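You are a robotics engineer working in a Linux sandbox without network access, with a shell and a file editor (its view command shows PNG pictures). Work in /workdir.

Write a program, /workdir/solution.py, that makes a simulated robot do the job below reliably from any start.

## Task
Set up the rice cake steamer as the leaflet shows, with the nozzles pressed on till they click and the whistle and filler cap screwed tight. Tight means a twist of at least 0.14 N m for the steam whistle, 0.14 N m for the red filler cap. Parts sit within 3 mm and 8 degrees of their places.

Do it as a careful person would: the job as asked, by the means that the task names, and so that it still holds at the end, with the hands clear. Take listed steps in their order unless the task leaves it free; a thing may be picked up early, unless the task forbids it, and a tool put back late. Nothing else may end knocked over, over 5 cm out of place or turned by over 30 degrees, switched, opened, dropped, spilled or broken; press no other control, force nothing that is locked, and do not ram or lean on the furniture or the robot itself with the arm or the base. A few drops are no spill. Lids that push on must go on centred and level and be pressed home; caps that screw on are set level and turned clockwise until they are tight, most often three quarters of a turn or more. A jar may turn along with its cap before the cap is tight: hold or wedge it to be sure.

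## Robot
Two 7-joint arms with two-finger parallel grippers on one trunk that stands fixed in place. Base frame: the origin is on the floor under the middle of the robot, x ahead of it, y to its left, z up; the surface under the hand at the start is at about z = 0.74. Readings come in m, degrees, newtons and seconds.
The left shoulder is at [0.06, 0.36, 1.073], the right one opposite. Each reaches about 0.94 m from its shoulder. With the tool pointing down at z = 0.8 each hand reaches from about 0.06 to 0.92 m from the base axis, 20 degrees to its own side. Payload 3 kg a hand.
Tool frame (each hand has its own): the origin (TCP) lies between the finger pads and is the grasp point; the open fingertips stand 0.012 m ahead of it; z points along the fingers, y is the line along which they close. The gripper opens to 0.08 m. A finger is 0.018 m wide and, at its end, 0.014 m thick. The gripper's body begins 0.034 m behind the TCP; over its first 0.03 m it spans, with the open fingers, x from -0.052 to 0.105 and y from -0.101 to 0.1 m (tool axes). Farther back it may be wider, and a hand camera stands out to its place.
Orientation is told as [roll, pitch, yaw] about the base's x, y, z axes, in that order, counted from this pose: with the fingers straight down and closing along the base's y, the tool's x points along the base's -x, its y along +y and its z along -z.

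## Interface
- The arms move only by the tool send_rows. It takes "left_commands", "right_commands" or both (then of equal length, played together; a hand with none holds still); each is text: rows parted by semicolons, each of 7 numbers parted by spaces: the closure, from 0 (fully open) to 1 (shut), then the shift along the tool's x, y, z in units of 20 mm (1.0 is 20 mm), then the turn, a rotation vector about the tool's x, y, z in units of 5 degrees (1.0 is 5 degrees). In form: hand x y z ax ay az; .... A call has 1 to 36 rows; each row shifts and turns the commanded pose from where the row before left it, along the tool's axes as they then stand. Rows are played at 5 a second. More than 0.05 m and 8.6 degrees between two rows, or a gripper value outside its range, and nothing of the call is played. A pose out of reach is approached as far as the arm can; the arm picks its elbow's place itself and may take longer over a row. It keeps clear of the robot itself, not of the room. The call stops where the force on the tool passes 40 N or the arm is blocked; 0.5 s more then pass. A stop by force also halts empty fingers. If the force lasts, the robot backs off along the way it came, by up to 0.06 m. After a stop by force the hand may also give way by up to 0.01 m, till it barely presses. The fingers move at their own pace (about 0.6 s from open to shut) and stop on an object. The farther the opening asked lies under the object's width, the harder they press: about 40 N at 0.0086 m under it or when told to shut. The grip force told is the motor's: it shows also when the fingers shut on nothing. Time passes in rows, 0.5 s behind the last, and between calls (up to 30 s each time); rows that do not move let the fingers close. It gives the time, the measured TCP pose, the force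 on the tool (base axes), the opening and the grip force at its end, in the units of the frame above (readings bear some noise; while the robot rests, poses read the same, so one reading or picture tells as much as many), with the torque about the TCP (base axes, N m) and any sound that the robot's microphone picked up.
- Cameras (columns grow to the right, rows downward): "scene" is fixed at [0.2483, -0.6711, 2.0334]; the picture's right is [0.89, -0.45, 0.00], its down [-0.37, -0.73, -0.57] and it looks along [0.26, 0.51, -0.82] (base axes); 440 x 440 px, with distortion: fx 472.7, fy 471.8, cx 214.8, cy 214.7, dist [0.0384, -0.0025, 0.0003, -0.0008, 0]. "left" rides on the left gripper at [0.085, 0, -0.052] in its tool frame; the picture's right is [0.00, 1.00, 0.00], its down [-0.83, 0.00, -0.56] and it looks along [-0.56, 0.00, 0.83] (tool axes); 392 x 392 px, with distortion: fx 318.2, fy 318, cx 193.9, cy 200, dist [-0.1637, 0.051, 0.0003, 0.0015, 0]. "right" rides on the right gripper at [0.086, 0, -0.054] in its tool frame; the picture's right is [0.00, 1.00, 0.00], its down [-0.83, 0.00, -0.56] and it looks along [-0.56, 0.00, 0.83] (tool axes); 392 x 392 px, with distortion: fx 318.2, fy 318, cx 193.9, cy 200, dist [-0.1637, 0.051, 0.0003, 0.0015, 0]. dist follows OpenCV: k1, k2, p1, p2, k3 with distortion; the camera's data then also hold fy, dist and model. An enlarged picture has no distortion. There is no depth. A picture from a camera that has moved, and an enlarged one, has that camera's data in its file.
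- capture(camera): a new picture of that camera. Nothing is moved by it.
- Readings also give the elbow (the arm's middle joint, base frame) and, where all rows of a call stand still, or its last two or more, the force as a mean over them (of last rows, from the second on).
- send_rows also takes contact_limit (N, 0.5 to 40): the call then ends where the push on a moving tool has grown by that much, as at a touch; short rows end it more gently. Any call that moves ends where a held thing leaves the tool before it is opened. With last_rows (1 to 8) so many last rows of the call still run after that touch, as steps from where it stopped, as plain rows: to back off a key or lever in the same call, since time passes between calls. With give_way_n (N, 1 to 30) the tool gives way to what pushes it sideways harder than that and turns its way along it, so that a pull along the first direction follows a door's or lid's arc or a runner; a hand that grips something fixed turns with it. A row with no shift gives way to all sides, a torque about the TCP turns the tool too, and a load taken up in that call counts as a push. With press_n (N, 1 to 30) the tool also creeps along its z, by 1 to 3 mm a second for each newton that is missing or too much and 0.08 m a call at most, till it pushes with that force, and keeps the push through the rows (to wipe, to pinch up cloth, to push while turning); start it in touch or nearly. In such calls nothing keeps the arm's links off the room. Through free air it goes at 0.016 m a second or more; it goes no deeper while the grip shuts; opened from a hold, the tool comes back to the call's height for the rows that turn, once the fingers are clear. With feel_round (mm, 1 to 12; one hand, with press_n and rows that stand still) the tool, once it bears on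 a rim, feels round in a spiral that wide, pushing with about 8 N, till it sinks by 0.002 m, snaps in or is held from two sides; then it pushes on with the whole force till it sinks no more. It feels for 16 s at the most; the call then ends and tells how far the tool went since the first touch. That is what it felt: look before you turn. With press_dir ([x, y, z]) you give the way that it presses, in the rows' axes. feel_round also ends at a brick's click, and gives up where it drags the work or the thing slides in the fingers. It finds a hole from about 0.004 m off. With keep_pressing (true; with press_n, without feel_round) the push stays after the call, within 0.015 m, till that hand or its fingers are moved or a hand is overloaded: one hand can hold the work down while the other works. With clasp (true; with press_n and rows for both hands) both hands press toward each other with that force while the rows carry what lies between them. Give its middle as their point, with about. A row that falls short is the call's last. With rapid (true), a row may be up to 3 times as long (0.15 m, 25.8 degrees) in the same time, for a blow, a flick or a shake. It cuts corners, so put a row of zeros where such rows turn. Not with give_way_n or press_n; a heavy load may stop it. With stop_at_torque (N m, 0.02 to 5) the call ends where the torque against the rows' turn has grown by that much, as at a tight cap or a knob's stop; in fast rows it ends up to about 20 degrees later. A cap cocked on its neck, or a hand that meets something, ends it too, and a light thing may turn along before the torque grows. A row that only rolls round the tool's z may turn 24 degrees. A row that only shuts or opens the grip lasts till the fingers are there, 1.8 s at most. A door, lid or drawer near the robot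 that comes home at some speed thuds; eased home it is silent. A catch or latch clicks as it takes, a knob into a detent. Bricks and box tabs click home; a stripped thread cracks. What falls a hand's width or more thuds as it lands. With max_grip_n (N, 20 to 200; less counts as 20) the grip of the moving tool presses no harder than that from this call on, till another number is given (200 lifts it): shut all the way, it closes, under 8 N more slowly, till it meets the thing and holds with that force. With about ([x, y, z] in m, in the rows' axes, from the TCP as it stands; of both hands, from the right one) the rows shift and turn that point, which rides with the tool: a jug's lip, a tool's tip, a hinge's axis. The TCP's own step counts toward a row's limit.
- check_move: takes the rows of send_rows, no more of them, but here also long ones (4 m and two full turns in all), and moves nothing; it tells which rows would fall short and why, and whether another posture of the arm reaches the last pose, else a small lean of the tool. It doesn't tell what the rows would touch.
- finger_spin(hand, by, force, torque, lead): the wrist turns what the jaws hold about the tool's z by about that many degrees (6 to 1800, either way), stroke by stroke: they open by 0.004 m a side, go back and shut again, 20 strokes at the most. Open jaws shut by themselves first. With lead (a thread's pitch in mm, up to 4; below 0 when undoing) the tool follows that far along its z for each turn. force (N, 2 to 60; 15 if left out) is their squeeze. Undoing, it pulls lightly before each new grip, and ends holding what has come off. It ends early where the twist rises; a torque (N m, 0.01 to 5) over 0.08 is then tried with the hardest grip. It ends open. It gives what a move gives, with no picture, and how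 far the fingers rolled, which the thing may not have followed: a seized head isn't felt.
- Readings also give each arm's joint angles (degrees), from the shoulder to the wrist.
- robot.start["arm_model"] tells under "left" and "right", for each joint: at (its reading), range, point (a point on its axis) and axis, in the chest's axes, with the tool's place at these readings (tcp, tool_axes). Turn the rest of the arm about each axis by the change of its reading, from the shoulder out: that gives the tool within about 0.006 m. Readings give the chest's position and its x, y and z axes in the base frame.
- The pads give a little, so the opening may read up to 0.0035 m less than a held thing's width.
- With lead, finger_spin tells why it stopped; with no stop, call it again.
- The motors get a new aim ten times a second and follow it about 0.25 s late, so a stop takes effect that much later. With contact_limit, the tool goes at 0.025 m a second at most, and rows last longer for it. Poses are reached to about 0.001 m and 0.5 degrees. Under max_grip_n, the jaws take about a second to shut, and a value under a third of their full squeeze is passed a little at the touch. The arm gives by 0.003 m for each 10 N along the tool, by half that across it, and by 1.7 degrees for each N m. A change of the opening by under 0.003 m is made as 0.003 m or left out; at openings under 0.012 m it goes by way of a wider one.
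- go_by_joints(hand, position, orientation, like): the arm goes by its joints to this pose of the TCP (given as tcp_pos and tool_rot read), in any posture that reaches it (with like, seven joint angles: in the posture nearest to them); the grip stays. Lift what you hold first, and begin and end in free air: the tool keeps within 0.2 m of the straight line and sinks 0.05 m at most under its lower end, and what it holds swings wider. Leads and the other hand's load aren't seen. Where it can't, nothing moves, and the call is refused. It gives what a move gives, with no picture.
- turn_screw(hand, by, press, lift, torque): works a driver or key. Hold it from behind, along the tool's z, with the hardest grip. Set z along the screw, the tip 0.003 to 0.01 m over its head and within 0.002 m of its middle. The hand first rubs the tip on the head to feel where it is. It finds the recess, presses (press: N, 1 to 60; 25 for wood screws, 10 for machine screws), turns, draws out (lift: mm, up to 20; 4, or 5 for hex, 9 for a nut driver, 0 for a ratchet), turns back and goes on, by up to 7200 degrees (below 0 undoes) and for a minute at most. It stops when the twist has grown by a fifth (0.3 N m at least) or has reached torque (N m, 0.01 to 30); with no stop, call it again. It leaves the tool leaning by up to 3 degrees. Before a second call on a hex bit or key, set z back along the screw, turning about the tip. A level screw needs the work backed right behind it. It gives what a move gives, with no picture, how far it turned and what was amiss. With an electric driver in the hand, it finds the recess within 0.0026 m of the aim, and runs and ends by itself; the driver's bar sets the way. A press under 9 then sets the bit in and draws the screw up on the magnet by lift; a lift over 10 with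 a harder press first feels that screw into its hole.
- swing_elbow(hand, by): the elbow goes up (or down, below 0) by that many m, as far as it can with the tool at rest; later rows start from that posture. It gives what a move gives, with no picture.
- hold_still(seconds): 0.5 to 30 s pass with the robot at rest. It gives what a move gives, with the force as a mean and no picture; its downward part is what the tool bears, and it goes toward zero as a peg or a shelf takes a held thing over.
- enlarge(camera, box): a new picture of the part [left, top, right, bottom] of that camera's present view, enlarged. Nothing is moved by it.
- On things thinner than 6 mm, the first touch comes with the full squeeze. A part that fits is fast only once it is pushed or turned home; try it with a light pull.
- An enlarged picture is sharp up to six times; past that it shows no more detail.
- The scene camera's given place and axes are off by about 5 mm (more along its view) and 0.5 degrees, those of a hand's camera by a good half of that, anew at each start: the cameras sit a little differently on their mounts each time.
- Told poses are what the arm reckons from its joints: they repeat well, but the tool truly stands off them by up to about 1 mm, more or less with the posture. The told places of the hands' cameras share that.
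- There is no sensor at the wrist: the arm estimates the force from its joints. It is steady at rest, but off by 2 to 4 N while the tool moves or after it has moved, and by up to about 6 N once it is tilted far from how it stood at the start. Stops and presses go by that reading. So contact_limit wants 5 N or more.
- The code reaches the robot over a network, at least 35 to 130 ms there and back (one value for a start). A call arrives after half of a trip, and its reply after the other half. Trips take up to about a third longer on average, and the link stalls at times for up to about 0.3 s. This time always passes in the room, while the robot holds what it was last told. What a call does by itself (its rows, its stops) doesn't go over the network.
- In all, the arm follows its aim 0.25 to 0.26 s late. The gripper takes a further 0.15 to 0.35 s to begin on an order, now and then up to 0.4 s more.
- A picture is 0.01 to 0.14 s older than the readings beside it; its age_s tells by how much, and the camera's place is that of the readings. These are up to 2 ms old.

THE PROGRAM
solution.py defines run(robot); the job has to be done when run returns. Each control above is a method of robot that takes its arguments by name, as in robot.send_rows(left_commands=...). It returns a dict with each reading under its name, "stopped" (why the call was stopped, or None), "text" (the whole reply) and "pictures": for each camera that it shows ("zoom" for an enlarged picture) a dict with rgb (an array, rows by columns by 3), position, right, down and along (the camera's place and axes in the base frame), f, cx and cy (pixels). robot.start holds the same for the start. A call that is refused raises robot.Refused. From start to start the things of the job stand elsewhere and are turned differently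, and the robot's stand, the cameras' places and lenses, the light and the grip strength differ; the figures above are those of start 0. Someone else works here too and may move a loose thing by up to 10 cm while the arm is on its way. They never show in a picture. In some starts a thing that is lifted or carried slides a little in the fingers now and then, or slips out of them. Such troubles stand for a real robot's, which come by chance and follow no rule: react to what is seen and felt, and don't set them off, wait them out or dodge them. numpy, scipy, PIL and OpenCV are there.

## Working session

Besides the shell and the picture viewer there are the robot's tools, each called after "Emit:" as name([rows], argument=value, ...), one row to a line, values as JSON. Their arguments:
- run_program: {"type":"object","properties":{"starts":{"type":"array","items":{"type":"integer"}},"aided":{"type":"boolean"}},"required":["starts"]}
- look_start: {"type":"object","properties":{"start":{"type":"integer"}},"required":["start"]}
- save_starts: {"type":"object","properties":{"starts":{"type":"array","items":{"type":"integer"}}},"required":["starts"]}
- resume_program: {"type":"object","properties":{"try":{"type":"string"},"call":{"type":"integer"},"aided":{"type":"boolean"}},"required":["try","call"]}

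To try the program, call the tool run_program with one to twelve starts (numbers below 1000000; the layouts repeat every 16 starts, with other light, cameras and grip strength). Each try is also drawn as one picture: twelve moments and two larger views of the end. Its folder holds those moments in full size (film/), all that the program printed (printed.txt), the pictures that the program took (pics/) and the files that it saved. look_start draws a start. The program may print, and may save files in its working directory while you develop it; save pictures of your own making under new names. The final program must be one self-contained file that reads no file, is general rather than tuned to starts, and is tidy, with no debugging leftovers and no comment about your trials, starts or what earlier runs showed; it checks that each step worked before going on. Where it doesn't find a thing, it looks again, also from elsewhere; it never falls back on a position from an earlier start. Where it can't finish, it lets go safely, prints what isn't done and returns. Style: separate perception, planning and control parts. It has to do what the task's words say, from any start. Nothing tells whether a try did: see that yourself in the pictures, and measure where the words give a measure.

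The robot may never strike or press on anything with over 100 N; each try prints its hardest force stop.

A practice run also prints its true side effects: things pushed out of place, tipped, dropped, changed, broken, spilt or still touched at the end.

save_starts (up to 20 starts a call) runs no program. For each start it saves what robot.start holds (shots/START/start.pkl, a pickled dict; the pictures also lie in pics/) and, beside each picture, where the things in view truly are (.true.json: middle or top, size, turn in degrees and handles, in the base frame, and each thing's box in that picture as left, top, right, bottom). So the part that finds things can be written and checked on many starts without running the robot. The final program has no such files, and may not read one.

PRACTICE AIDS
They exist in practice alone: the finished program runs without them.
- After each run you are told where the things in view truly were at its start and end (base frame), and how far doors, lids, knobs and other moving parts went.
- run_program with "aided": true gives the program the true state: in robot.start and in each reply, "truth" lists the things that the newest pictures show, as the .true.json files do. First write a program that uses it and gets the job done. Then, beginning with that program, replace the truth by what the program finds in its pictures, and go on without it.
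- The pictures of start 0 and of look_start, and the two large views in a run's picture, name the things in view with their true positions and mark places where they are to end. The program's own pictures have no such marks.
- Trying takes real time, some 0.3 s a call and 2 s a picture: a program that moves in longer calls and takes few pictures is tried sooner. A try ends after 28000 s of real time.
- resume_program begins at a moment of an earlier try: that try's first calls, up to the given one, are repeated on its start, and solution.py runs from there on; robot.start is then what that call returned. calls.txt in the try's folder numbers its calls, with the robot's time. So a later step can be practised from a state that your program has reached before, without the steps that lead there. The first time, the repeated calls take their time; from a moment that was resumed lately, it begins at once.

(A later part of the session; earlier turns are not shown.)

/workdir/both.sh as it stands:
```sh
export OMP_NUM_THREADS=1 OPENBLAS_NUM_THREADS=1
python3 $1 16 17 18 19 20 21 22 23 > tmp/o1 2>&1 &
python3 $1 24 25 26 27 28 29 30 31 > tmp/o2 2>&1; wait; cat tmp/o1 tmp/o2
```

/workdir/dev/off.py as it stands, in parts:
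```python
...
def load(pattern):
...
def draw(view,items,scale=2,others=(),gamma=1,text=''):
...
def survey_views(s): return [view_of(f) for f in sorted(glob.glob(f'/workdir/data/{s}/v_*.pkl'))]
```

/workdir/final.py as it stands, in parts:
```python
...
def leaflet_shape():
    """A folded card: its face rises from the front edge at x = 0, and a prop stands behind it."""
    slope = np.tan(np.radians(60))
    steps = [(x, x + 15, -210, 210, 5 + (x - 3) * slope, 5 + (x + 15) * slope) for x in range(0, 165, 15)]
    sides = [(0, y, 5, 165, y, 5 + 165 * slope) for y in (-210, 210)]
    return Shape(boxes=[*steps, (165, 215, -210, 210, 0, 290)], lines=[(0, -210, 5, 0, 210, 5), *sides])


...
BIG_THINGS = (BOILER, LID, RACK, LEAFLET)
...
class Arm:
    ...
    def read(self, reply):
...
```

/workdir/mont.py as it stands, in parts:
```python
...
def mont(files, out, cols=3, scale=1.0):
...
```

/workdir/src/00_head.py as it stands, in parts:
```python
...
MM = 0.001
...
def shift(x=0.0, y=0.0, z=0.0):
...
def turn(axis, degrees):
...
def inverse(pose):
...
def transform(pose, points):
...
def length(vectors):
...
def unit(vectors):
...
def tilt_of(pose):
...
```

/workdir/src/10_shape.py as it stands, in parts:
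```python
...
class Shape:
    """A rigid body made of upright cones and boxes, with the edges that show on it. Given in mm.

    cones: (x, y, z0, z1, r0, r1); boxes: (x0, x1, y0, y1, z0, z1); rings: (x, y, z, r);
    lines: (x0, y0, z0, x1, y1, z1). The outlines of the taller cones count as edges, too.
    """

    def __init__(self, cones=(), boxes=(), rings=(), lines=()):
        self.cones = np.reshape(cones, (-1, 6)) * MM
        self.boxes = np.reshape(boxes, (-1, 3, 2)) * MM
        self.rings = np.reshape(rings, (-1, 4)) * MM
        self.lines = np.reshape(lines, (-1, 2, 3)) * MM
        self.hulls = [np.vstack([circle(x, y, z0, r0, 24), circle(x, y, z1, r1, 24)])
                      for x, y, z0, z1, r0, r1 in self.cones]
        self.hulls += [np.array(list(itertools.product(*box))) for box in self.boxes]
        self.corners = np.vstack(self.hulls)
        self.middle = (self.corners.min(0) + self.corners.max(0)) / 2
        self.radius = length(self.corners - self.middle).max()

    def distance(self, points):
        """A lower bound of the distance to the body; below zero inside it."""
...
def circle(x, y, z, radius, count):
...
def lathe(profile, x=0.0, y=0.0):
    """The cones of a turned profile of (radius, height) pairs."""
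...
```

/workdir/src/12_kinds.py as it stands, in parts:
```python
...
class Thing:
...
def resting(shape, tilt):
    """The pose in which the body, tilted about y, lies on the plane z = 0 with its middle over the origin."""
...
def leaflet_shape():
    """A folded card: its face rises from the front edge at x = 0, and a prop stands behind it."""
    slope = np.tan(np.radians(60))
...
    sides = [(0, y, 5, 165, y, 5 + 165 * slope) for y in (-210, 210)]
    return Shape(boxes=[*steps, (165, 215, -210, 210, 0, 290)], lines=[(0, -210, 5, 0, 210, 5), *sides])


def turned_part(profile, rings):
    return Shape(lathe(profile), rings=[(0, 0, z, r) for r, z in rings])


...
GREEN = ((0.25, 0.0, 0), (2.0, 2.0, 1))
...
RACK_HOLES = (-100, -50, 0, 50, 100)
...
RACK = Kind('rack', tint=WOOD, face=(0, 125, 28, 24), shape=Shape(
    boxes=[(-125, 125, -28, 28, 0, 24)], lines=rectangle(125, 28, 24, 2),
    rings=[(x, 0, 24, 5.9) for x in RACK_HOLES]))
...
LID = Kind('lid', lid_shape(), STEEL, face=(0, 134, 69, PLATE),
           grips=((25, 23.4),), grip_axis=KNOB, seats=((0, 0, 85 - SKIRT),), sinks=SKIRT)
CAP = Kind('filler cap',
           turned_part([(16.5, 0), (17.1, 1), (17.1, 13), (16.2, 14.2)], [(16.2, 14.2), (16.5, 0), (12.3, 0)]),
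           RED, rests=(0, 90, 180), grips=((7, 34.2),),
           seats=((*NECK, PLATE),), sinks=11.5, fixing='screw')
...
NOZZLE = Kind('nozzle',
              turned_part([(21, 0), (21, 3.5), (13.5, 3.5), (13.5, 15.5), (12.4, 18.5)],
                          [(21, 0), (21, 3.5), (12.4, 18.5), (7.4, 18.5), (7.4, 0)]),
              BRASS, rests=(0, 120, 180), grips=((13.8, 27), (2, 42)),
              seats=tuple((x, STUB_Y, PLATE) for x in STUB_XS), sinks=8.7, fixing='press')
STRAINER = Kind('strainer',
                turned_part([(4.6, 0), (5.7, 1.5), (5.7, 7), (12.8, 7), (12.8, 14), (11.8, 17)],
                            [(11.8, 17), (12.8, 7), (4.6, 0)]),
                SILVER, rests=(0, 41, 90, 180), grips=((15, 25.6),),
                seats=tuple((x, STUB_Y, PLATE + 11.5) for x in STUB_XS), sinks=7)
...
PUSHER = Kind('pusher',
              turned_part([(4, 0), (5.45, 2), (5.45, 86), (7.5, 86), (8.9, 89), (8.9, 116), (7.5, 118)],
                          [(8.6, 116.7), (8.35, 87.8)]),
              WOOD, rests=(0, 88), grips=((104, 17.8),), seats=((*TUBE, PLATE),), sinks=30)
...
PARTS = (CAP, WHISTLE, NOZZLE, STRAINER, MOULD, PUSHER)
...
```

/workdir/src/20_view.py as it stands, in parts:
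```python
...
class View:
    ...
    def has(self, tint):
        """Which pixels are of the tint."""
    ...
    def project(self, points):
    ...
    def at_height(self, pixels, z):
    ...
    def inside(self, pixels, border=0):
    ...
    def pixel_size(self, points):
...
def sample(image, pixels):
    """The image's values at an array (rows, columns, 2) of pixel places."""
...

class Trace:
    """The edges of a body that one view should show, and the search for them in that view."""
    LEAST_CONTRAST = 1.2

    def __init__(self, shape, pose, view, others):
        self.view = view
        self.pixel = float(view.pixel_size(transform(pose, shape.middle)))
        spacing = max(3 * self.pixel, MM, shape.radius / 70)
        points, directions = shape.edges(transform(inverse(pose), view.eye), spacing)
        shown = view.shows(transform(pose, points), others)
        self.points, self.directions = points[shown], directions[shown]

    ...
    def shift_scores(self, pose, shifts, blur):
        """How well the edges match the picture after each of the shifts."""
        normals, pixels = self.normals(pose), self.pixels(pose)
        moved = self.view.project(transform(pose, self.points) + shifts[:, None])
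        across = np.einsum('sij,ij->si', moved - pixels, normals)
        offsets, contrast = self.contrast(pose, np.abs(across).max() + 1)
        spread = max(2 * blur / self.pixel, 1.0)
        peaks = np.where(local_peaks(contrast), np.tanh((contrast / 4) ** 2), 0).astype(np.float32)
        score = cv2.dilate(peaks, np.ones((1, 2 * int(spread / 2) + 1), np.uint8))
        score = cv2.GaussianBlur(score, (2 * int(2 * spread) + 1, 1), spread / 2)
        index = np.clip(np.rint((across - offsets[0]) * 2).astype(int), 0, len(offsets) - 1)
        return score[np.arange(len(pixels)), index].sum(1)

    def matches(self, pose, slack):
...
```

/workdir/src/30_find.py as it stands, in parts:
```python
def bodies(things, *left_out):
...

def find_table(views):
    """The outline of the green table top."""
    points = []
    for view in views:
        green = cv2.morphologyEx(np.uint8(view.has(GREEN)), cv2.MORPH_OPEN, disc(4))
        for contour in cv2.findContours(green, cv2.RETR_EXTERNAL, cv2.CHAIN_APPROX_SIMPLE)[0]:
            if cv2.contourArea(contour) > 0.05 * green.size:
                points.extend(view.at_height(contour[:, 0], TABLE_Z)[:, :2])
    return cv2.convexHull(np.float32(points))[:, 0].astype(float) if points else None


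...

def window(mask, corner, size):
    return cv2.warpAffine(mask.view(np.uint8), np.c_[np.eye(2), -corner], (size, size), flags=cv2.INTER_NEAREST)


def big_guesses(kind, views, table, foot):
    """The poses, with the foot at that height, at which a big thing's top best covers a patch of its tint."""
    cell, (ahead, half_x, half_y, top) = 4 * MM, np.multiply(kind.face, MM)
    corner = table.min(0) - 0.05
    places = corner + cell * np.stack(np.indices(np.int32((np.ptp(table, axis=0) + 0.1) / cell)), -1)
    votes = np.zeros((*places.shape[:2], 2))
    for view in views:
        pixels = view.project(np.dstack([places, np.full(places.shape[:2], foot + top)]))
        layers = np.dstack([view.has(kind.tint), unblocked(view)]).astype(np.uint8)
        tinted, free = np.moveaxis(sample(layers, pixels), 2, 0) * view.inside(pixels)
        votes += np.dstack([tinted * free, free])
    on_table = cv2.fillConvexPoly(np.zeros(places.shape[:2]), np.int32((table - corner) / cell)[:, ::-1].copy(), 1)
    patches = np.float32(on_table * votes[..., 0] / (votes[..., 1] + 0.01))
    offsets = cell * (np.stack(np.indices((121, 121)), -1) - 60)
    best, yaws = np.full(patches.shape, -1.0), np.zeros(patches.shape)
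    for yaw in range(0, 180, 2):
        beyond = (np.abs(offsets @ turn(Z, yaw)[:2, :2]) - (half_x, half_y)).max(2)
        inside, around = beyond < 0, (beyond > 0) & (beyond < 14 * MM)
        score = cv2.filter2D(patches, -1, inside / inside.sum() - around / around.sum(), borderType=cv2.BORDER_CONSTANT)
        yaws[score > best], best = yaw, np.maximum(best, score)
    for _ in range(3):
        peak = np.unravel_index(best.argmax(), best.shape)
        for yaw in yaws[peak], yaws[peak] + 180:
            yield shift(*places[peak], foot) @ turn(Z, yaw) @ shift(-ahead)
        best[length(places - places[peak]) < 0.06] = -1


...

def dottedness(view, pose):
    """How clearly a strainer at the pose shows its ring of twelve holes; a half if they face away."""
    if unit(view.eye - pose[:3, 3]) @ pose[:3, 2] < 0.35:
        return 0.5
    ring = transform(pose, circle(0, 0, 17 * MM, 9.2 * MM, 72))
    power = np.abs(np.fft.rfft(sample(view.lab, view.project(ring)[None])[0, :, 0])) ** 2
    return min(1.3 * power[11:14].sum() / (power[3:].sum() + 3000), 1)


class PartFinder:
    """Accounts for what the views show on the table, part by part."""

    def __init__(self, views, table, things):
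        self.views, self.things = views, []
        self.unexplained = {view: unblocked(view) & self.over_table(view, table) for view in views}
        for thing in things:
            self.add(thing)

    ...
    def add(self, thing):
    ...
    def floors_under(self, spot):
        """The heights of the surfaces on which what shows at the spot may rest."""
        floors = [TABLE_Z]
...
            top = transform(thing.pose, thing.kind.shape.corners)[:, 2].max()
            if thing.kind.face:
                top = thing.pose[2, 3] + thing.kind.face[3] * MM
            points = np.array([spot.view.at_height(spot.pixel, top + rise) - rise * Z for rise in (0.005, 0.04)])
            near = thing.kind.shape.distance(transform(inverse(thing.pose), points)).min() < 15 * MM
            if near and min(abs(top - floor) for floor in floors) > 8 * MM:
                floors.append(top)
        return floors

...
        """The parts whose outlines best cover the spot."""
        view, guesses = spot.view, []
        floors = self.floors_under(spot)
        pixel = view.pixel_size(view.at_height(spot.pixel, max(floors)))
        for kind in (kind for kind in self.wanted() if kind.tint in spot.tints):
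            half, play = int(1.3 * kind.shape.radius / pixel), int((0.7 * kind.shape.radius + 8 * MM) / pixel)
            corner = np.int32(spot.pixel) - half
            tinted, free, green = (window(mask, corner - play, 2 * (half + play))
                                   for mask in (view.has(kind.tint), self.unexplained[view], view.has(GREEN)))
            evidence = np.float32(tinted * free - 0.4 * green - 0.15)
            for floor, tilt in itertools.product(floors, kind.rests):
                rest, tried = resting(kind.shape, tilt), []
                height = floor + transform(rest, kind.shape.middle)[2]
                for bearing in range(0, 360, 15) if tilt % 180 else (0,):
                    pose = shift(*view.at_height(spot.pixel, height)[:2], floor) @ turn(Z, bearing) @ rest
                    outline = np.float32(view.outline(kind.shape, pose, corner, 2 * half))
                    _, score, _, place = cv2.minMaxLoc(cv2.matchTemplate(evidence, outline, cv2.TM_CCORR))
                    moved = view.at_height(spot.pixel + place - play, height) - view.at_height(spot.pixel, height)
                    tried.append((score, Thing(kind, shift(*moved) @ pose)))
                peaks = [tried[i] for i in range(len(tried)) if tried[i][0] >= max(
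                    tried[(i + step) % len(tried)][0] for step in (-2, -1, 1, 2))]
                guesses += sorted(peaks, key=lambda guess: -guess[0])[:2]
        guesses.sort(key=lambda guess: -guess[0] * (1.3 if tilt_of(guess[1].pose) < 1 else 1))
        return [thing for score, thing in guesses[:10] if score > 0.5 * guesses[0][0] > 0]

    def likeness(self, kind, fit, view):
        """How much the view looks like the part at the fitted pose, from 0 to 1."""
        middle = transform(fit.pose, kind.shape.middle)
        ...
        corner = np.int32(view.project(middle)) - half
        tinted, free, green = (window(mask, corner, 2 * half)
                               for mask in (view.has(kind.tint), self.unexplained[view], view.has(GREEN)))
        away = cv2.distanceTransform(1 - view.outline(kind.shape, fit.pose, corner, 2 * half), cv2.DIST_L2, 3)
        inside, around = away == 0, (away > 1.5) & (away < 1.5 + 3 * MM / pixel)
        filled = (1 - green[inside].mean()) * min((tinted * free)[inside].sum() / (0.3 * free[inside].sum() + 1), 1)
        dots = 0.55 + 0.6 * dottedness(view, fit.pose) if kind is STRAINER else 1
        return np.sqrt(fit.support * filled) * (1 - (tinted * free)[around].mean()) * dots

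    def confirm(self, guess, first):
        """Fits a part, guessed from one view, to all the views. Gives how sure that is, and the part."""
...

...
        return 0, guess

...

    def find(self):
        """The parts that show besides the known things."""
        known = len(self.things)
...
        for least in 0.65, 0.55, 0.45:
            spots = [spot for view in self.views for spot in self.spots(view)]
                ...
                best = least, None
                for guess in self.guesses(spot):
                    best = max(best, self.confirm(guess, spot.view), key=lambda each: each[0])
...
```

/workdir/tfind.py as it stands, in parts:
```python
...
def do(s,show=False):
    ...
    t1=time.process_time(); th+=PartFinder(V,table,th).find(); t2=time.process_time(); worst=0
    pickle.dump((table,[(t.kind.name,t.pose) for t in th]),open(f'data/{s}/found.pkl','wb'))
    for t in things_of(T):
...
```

View /workdir/tmp/a.png

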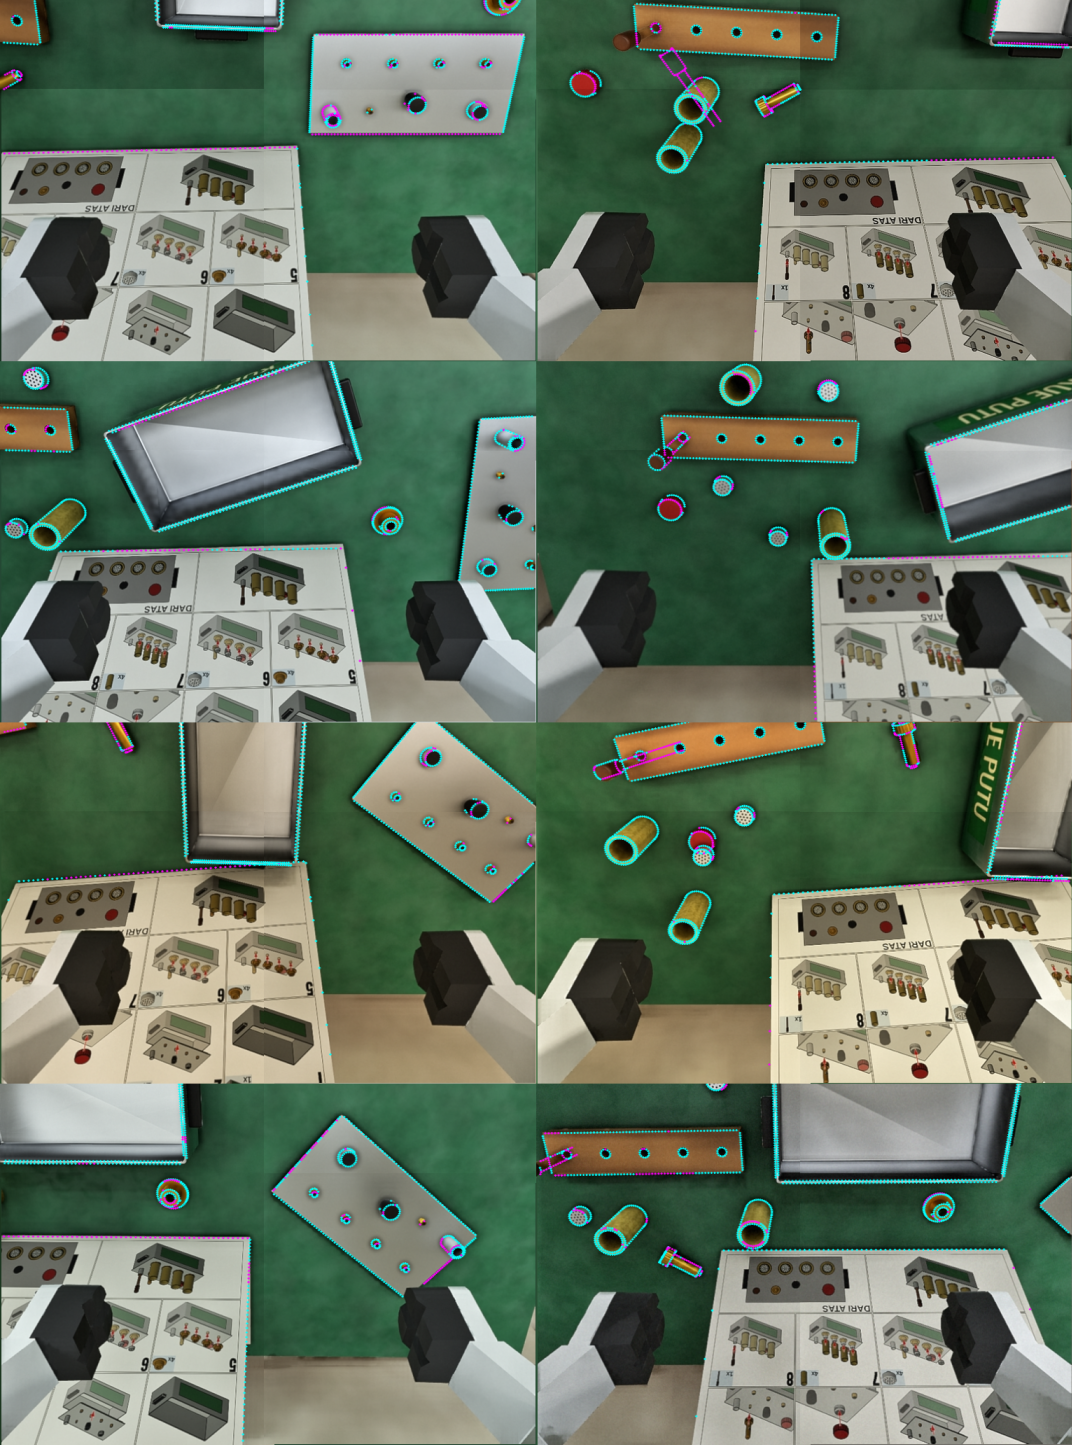

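```bash
cd /workdir; python3 - <<'EOF'
s=open('src/12_kinds.py').read()
s=s.replace("(x, x + 15, -210, 210,","(x, x + 15, -210, 210,").replace("sides = [(0, y, 5, 165, y, 5 + 165 * slope) for y in (-210, 210)]","sides = [(0, y, 5, 165, y, 5 + 165 * slope) for y in (-210, 210)]")
s=s.replace("steps = [(x, x + 15, -210, 210, 5 + (x - 3) * slope, 5 + (x + 15) * slope) for x in range(0, 165, 15)]","steps = [(x, x + 12, -210, 210, max(x * slope - 10, 0), 5 + x * slope) for x in range(0, 165, 6)]")
open('src/12_kinds.py','w').write(s)
s=open('src/30_find.py').read()
s=s.replace('''        for thing in self.things:
            top = transform(thing.pose, thing.kind.shape.corners)[:, 2].max()
''','''        for thing in (thing for thing in self.things if thing.kind in (LID, RACK, CAP, NOZZLE)):
            top = transform(thing.pose, thing.kind.shape.corners)[:, 2].max()
''')
s=s.replace('''    def find(self):
        """The parts that show besides the known things."""
        known = len(self.things)
''','''    def sureness(self, guess):
        """Like confirm, for a part that is expected at a place; it starts from the nearest view that shows it."""
        for view in sorted(self.views, key=lambda view: view.pixel_size(guess.middle)):
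            if len(Trace(*guess.body, view, bodies(self.things)).points) >= 15:
                return self.confirm(guess, view)
        return 0, guess

    def wanted(self):
        return [kind for kind in PARTS if sum(thing.kind is kind for thing in self.things) < len(kind.seats)]

    def find(self):
        """The parts that show besides the known things."""
        known = len(self.things)
        for rack in [thing for thing in self.things if thing.kind is RACK and PUSHER in self.wanted()]:
            holes = [self.sureness(Thing(PUSHER, rack.pose @ shift(x * MM, 0, 4 * MM))) for x in RACK_HOLES]
            sureness, pusher = max(holes, key=lambda each: each[0])
            if sureness > 0.55:
                self.add(pusher)
''')
s=s.replace('''                wanted = [kind for kind in PARTS if sum(thing.kind is kind for thing in self.things) < len(kind.seats)]
''','').replace("self.guesses(spot, wanted) if wanted else ()","self.guesses(spot)").replace("def guesses(self, spot, kinds):","def guesses(self, spot):").replace("for kind in kinds if kind.tint","for kind in self.wanted() if kind.tint")
open('src/30_find.py','w').write(s)
EOF
bash both.sh tfind.py
```

```text
16 19 3.6+4.7s 46 lea 0.76 lid 0.75 boi 0.87 rac 0.83 BAD pusher d89 a85 | margin -0.20 0.77 0.97 pusher | low 0.65 whistle
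17 19 3.3+1.9s 32 lea 0.97 lid 0.89 boi 0.85 rac 0.94 | margin 0.15 0.78 0.64 filler cap | low 0.74 whistle
18 19 3.2+4.9s 58 lea 0.81 lid 0.90 boi 0.75 rac 0.79 BAD strainer d2 a180 | margin 0.04 0.75 0.71 strainer | low 0.56 whistle
19 19 4.6+3.3s 48 lea 0.86 lid 0.72 boi 0.82 rac 0.89 BAD pusher d22 a88 | margin 0.11 0.63 0.53 pusher | low 0.63 pusher
20 19 3.6+2.2s 34 lea 0.83 lid 0.87 boi 0.92 rac 0.94 | margin 0.11 0.76 0.65 filler cap | low 0.61 pusher
21 19 3.2+3.4s 49 lea 0.93 lid 0.89 boi 0.92 rac 0.86 BAD pusher d25 a89 | margin 0.11 0.60 0.49 whistle | low 0.60 whistle
22 19 4.6+3.8s 86 lea 0.71 lid 0.76 boi 0.87 rac 0.94 BAD strainer d1 a53 | margin 0.00 0.61 0.61 strainer | low 0.61 strainer
23 19 4.0+2.2s 40 lea 0.76 lid 0.70 boi 0.78 rac 0.87 BAD strainer d156 a0 | margin 0.17 0.68 0.51 whistle | low 0.68 strainer
24 19 3.6+2.3s 32 lea 0.89 lid 0.86 boi 0.85 rac 0.85 | margin 0.23 0.72 0.49 whistle | low 0.69 pusher
25 19 3.1+2.3s 41 lea 0.72 lid 0.91 boi 0.77 rac 0.90 | margin 0.15 0.78 0.64 filler cap | low 0.67 whistle
26 19 3.1+1.7s 29 lea 0.73 lid 0.82 boi 0.91 rac 0.79 BAD whistle d2 a5 | margin 0.11 0.72 0.62 filler cap | low 0.72 whistle
27 19 3.1+2.3s 44 lea 0.87 lid 0.85 boi 0.82 rac 0.91 BAD pusher d11 a87 | margin 0.01 0.74 0.72 filler cap | low 0.66 whistle
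28 19 3.1+3.7s 86 lea 0.85 lid 0.77 boi 0.85 rac 0.92 | margin 0.09 0.79 0.70 filler cap | low 0.68 pusher
29 19 3.4+3.3s 40 lea 0.84 lid 0.79 boi 0.78 rac 0.86 BAD strainer d5 a180 BAD pusher d90 a86 | margin -0.18 0.77 0.95 pusher | low 0.69 filler cap
30 19 3.5+2.2s 34 lea 0.88 lid 0.74 boi 0.87 rac 0.90 BAD whistle d3 a4 | margin 0.22 0.67 0.44 whistle | low 0.67 whistle
31 19 4.0+2.0s 36 lea 0.73 lid 0.89 boi 0.72 rac 0.85 | margin 0.27 0.76 0.49 whistle | low 0.73 pusher
```

```bash
cd /workdir; cat > t11.py <<'EOF'
from t9 import *
KK={k.name:k for k in (*BIG_THINGS,*PARTS)}
ims=[]; _l=PartFinder.likeness
def lk(self,kind,fit,view):
    r=_l(self,kind,fit,view); m=transform(fit.pose,kind.shape.middle)
    if kind is K and length(m[:2]-AT)<RAD:
        sc=2 if kind is PUSHER else 3; im=draw(view,[(kind.shape,fit.pose)],sc,bodies(self.things)); im=cv2.getRectSubPix(im,(190,190),tuple(view.project(m)*sc)); cv2.putText(im,'%.2f s%.2f n%d t%.0f d%.2f'%(r,fit.support,fit.count,tilt_of(fit.pose),dottedness(view,fit.pose)),(3,14),0,.38,(255,255,255)); mine.append(im)
    return r
PartFinder.likeness=lk
for s,K,AT,RAD in eval(sys.argv[1]):
    table,th=pickle.load(open(f'data/{s}/found.pkl','rb')); th=[Thing(KK[n],p) for n,p in th]; V=survey_views(s); mine=[]
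    out=PartFinder(V,table,th[:4]).find(); ims+=(mine+[np.zeros((190,190,3),np.uint8)]*8)[:8]; print(s,[(t.middle,round(tilt_of(t.pose))) for t in out if t.kind is K])
mont(ims,'tmp/a.png',8,1)
EOF
python3 t11.py "[(16,PUSHER,(.653,-.283),.02),(19,PUSHER,(.67,-.215),.02),(18,STRAINER,(.565,-.228),.03),(22,STRAINER,(.763,-.184),.03),(23,STRAINER,(.622,-.414),.03),(29,STRAINER,(.78,-.487),.03)]"
```

```text
16 [(array([ 0.732, -0.241,  0.772]), 85)]
19 [(array([ 0.69 , -0.223,  0.748]), 88)]
18 [(array([ 0.488, -0.071,  0.75 ]), 0), (array([ 0.566, -0.229,  0.753]), 180), (array([0.729, 0.097, 0.75 ]), 0), (array([ 0.84 , -0.31 ,  0.749]), 0)]
22 [(array([ 0.536, -0.332,  0.749]), 0), (array([ 0.534, -0.385,  0.749]), 0), (array([ 0.719, -0.411,  0.747]), 0), (array([ 0.762, -0.183,  0.75 ]), 94)]
23 [(array([ 0.477, -0.283,  0.749]), 0), (array([ 0.624, -0.413,  0.748]), 0), (array([ 0.75 , -0.058,  0.75 ]), 0), (array([0.976, 0.301, 0.753]), 86)]
29 [(array([ 0.524, -0.333,  0.748]), 0), (array([ 0.785, -0.486,  0.75 ]), 180), (array([ 0.884, -0.367,  0.748]), 0), (array([ 0.929, -0.298,  0.749]), 0)]
```

View /workdir/tmp/a.png

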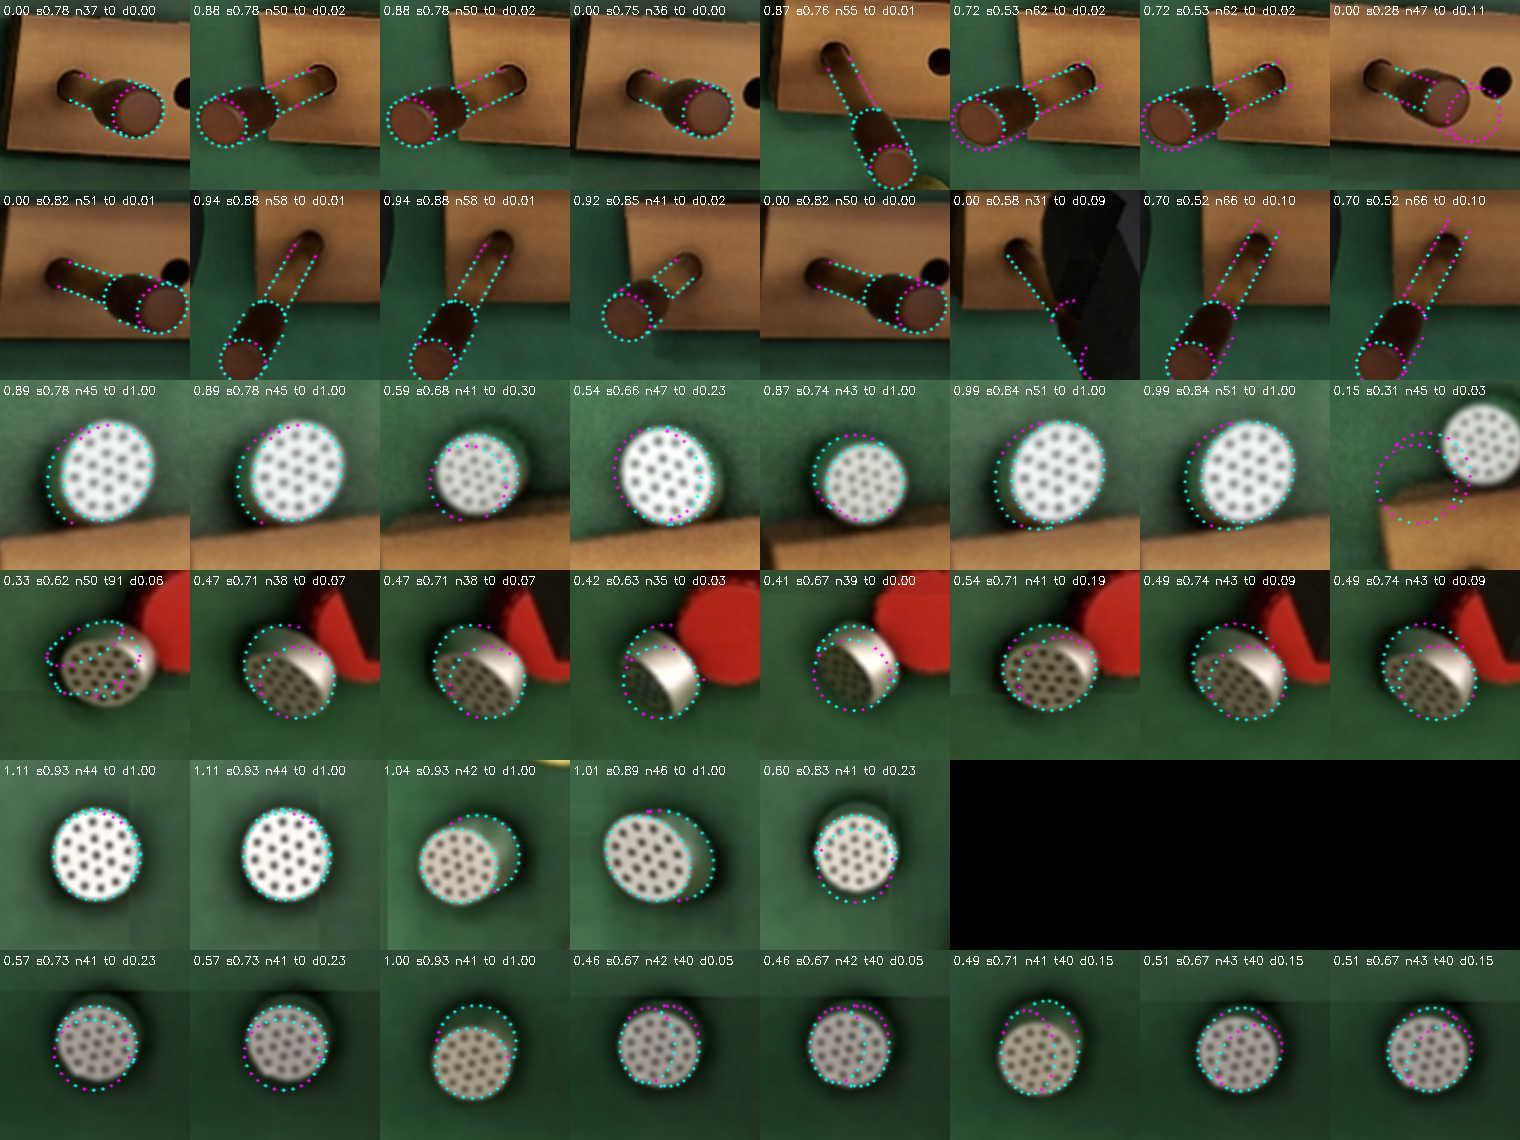

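```bash
cd /workdir; python3 - <<'EOF'
s=open('src/10_shape.py').read()
s=s.replace("""    lines: (x0, y0, z0, x1, y1, z1). The outlines of the taller cones count as edges, too.
""","""    lines: (x0, y0, z0, x1, y1, z1). The outlines of the taller cones count as edges, too.
    dots: (z, r, count) of a ring of dark holes in its top.
""").replace("rings=(), lines=()):\n","rings=(), lines=(), dots=None):\n        self.dots = dots\n")
open('src/10_shape.py','w').write(s)
s=open('src/12_kinds.py').read()
s=s.replace("def turned_part(profile, rings):\n    return Shape(lathe(profile), rings=[(0, 0, z, r) for r, z in rings])","def turned_part(profile, rings, dots=None):\n    return Shape(lathe(profile), rings=[(0, 0, z, r) for r, z in rings], dots=dots)")
s=s.replace("[(11.8, 17), (12.8, 7), (4.6, 0)])","[(11.8, 17), (12.8, 7), (4.6, 0)], dots=(17, 9.2, 12))")
s=s.replace("(165, 215, -210, 210, 0, 290)]","(165, 215, -210, 210, 0, 290), (10, 215, -210, 210, 0, 4)]")
open('src/12_kinds.py','w').write(s)
s=open('src/20_view.py').read()
s=s.replace('''class Trace:''','''def dottedness(shape, pose, view, shifts=np.zeros((1, 3))):
    """How clearly the body's ring of holes shows after each of the shifts, from 0 to 1; a half if it faces away."""
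    if unit(view.eye - pose[:3, 3]) @ pose[:3, 2] < 0.35:
        return np.full(len(shifts), 0.5)
    z, radius, count = shape.dots
    rings = transform(pose, circle(0, 0, z * MM, radius * MM, 4 * count)) + shifts[:, None]
    power = np.abs(np.fft.rfft(sample(view.lab, view.project(rings))[..., 0])) ** 2
    return np.minimum(1.2 * power[:, count - 1:count + 2].sum(1) / (power[:, 2:].sum(1) + 1000), 1)


class Trace:''')
s=s.replace("        self.view = view\n        self.pixel","        self.shape, self.view = shape, view\n        self.pixel")
s=s.replace("np.tanh((contrast / 4) ** 2), 0).astype(np.float32)","np.tanh((contrast / 4) ** 2) + contrast / 20, 0).astype(np.float32)")
s=s.replace("        return score[np.arange(len(pixels)), index].sum(1)\n","        scores = score[np.arange(len(pixels)), index].sum(1)\n        return scores * (1 + dottedness(self.shape, pose, self.view, shifts)) if self.shape.dots else scores\n")
open('src/20_view.py','w').write(s)
s=open('src/30_find.py').read()
a=s.index('def dottedness'); b=s.index('class PartFinder'); s=s[:a]+s[b:]
a=s.index('    def guesses('); b=s.index('    def likeness')
s=s[:a]+'''    def guesses(self, spot, upright):
        """The upright, or else the tipped, parts whose outlines best cover the spot."""
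        guesses = [guess for kind in self.wanted() if kind.tint in spot.tints
                   for floor in self.floors_under(spot) for tilt in kind.rests if (tilt == 0) == upright
                   for guess in self.best_bearings(spot, kind, shift(z=floor) @ resting(kind.shape, tilt))]
        guesses.sort(key=lambda guess: -guess[0])
        return [thing for score, thing in guesses[:8] if score > 0.4 * guesses[0][0] > 0]

    def best_bearings(self, spot, kind, rest):
        """The scores and parts for the two turns of the resting part that best cover the spot."""
        view, height = spot.view, transform(rest, kind.shape.middle)[2]
        centre = view.at_height(spot.pixel, height)
        pixel = view.pixel_size(centre)
        half, play = int(1.3 * kind.shape.radius / pixel), int((0.7 * kind.shape.radius + 8 * MM) / pixel)
        corner = np.int32(spot.pixel) - half
        tinted, free, green = self.windows(view, kind, corner - play, 2 * (half + play))
        evidence, tried = np.float32(tinted * free - 0.4 * green - 0.15), []
        for bearing in range(0, 360, 15) if 1 < tilt_of(rest) < 179 else (0,):
            pose = shift(*centre[:2]) @ turn(Z, bearing) @ rest
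            outline = np.float32(view.outline(kind.shape, pose, corner, 2 * half))
            _, score, _, place = cv2.minMaxLoc(cv2.matchTemplate(evidence, outline, cv2.TM_CCORR))
            pose = shift(*view.at_height(spot.pixel + place - play, height) - centre) @ pose
            if kind.shape.dots:
                shifts = 0.8 * MM * np.array(list(itertools.product(range(-8, 9), range(-8, 9), [0])))
                dots = dottedness(kind.shape, pose, view, shifts)
                score *= 0.3 + dots.max()
                pose = shift(*shifts[dots.argmax()]) @ pose if dots.max() > 0.6 else pose
            tried.append((score, Thing(kind, pose)))
        scores = np.array([score for score, _ in tried])
        peaks = np.flatnonzero(scores >= np.max([np.roll(scores, step) for step in (-2, -1, 1, 2)], 0))
        return [tried[i] for i in peaks[np.argsort(-scores[peaks])][:2]]

    def windows(self, view, kind, corner, size):
        """In a square of the view: the pixels of the part's tint, the unexplained ones, and the table's."""
        return [cv2.warpAffine(mask.view(np.uint8), np.c_[np.eye(2), -corner], (size, size), flags=cv2.INTER_NEAREST)
                for mask in (view.has(kind.tint), self.unexplained[view], view.has(GREEN))]

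'''+s[b:]
a=s.index('def window('); b=s.index('def big_guesses'); s=s[:a]+s[b:]
s=s.replace('''        tinted, free, green = (window(mask, corner, 2 * half)
                               for mask in (view.has(kind.tint), self.unexplained[view], view.has(GREEN)))
''','''        tinted, free, green = self.windows(view, kind, corner, 2 * half)
''')
s=s.replace('''        filled = (1 - green[inside].mean()) * min((tinted * free)[inside].sum() / (0.3 * free[inside].sum() + 1), 1)
        dots = 0.55 + 0.6 * dottedness(view, fit.pose) if kind is STRAINER else 1
        return np.sqrt(fit.support * filled) * (1 - (tinted * free)[around].mean()) * dots''','''        coloured = min(((tinted * free)[inside].sum() + 5) / (0.3 * free[inside].sum() + 5), 1)
        filled = (1 - green[inside].mean()) * coloured * fit.count / (fit.count + 5)
        dots = 0.55 + 0.6 * dottedness(kind.shape, fit.pose, view)[0] if kind.shape.dots else 1
        return np.sqrt(fit.support * filled) * (1 - (tinted * free)[around].mean()) * dots''')
a=s.index('            if sureness > 0.55:\n                self.add(pusher)')
s=s[:a]+'''            if sureness > 0.7:
                self.add(pusher)
        while self.wanted() and self.explain_spots():
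            pass
        return self.things[known:]

    def explain_spots(self):
        """Adds the parts that the spots surely are, and then the likeliest others. Tells whether there were any."""
        before, doubtful = len(self.things), []
        spots = [spot for view in self.views for spot in self.spots(view)]
        for spot in sorted(spots, key=lambda spot: (not spot.view.inside(spot.pixel, 40), -spot.area)):
            ray = spot.view.ray(spot.pixel)
            if any(length(np.cross(ray, thing.middle - spot.view.eye)) < 0.8 * thing.kind.shape.radius
                   for thing in self.things[before:]):
                continue
            for guess in (guess for upright in (True, False) for guess in self.guesses(spot, upright)):
                sureness, part = self.confirm(guess, spot.view)
                if sureness > 0.8:
                    self.add(part)
                    break
                doubtful.append((sureness + 0.04 * (tilt_of(part.pose) < 1), part))
        for sureness, part in sorted(doubtful, key=lambda each: -each[0]):
            if sureness > 0.5 and part.kind in self.wanted() and not any(overlap(part, each) for each in self.things):
                self.add(part)
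        return len(self.things) > before
'''
s=s.replace('''def find_table(''','''def overlap(part, thing):
    """Whether the part's core lies inside the thing, so that both can't be true."""
    core = part.kind.shape.middle + 0.4 * (part.kind.shape.corners - part.kind.shape.middle)
    return thing.kind.shape.distance(transform(inverse(thing.pose) @ part.pose, core)).min() < 0


def find_table(''')
open('src/30_find.py','w').write(s)
EOF
sed -i 's/dottedness(view,fit.pose))/dottedness(STRAINER.shape,fit.pose,view)[0])/' t11.py; bash both.sh tfind.py
```

```text
16 19 3.6+2.6s 42 lea 0.76 lid 0.75 boi 0.87 rac 0.83 | margin 0.14 0.77 0.63 filler cap | low 0.63 whistle
17 19 3.4+2.9s 54 lea 0.97 lid 0.90 boi 0.85 rac 0.94 | margin 0.13 0.75 0.62 filler cap | low 0.72 whistle
18 19 3.1+3.9s 47 lea 0.80 lid 0.90 boi 0.75 rac 0.79 | margin 0.12 0.61 0.49 whistle | low 0.61 whistle
19 19 4.5+2.1s 41 lea 0.86 lid 0.72 boi 0.82 rac 0.89 | margin 0.09 0.74 0.65 filler cap | low 0.67 whistle
20 19 3.4+2.5s 40 lea 0.83 lid 0.87 boi 0.92 rac 0.94 | margin 0.08 0.72 0.64 filler cap | low 0.70 pusher
21 19 3.1+2.4s 42 lea 0.93 lid 0.89 boi 0.92 rac 0.86 | margin 0.10 0.68 0.58 filler cap | low 0.62 whistle
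22 19 3.5+3.7s 60 lea 0.83 lid 0.76 boi 0.87 rac 0.94 | margin 0.11 0.70 0.59 strainer | low 0.70 strainer
23 19 3.4+3.0s 45 lea 0.90 lid 0.70 boi 0.78 rac 0.87 | margin 0.13 0.75 0.62 filler cap | low 0.67 whistle
24 19 3.7+2.6s 37 lea 0.89 lid 0.86 boi 0.85 rac 0.85 | margin 0.08 0.79 0.70 filler cap | low 0.71 whistle
25 19 3.2+3.7s 57 lea 0.72 lid 0.91 boi 0.77 rac 0.90 | margin 0.13 0.76 0.62 filler cap | low 0.75 whistle
26 19 3.0+1.9s 31 lea 0.73 lid 0.82 boi 0.91 rac 0.79 BAD whistle d2 a5 | margin 0.09 0.69 0.60 filler cap | low 0.68 whistle
27 19 3.1+3.9s 65 lea 0.87 lid 0.85 boi 0.82 rac 0.91 BAD strainer d9 a0 | margin -0.03 0.52 0.55 strainer | low 0.52 strainer
28 19 3.1+3.6s 68 lea 0.85 lid 0.77 boi 0.85 rac 0.92 | margin 0.07 0.76 0.69 filler cap | low 0.69 whistle
29 19 3.3+2.3s 39 lea 0.84 lid 0.79 boi 0.78 rac 0.86 BAD whistle d2 a7 | margin 0.10 0.69 0.59 filler cap | low 0.69 filler cap
30 19 3.4+2.8s 43 lea 0.88 lid 0.74 boi 0.87 rac 0.90 BAD whistle d3 a5 | margin 0.11 0.79 0.69 filler cap | low 0.75 whistle
31 19 3.3+2.2s 35 lea 0.61 lid 0.89 boi 0.72 rac 0.85 | margin 0.10 0.79 0.69 filler cap | low 0.74 whistle
```

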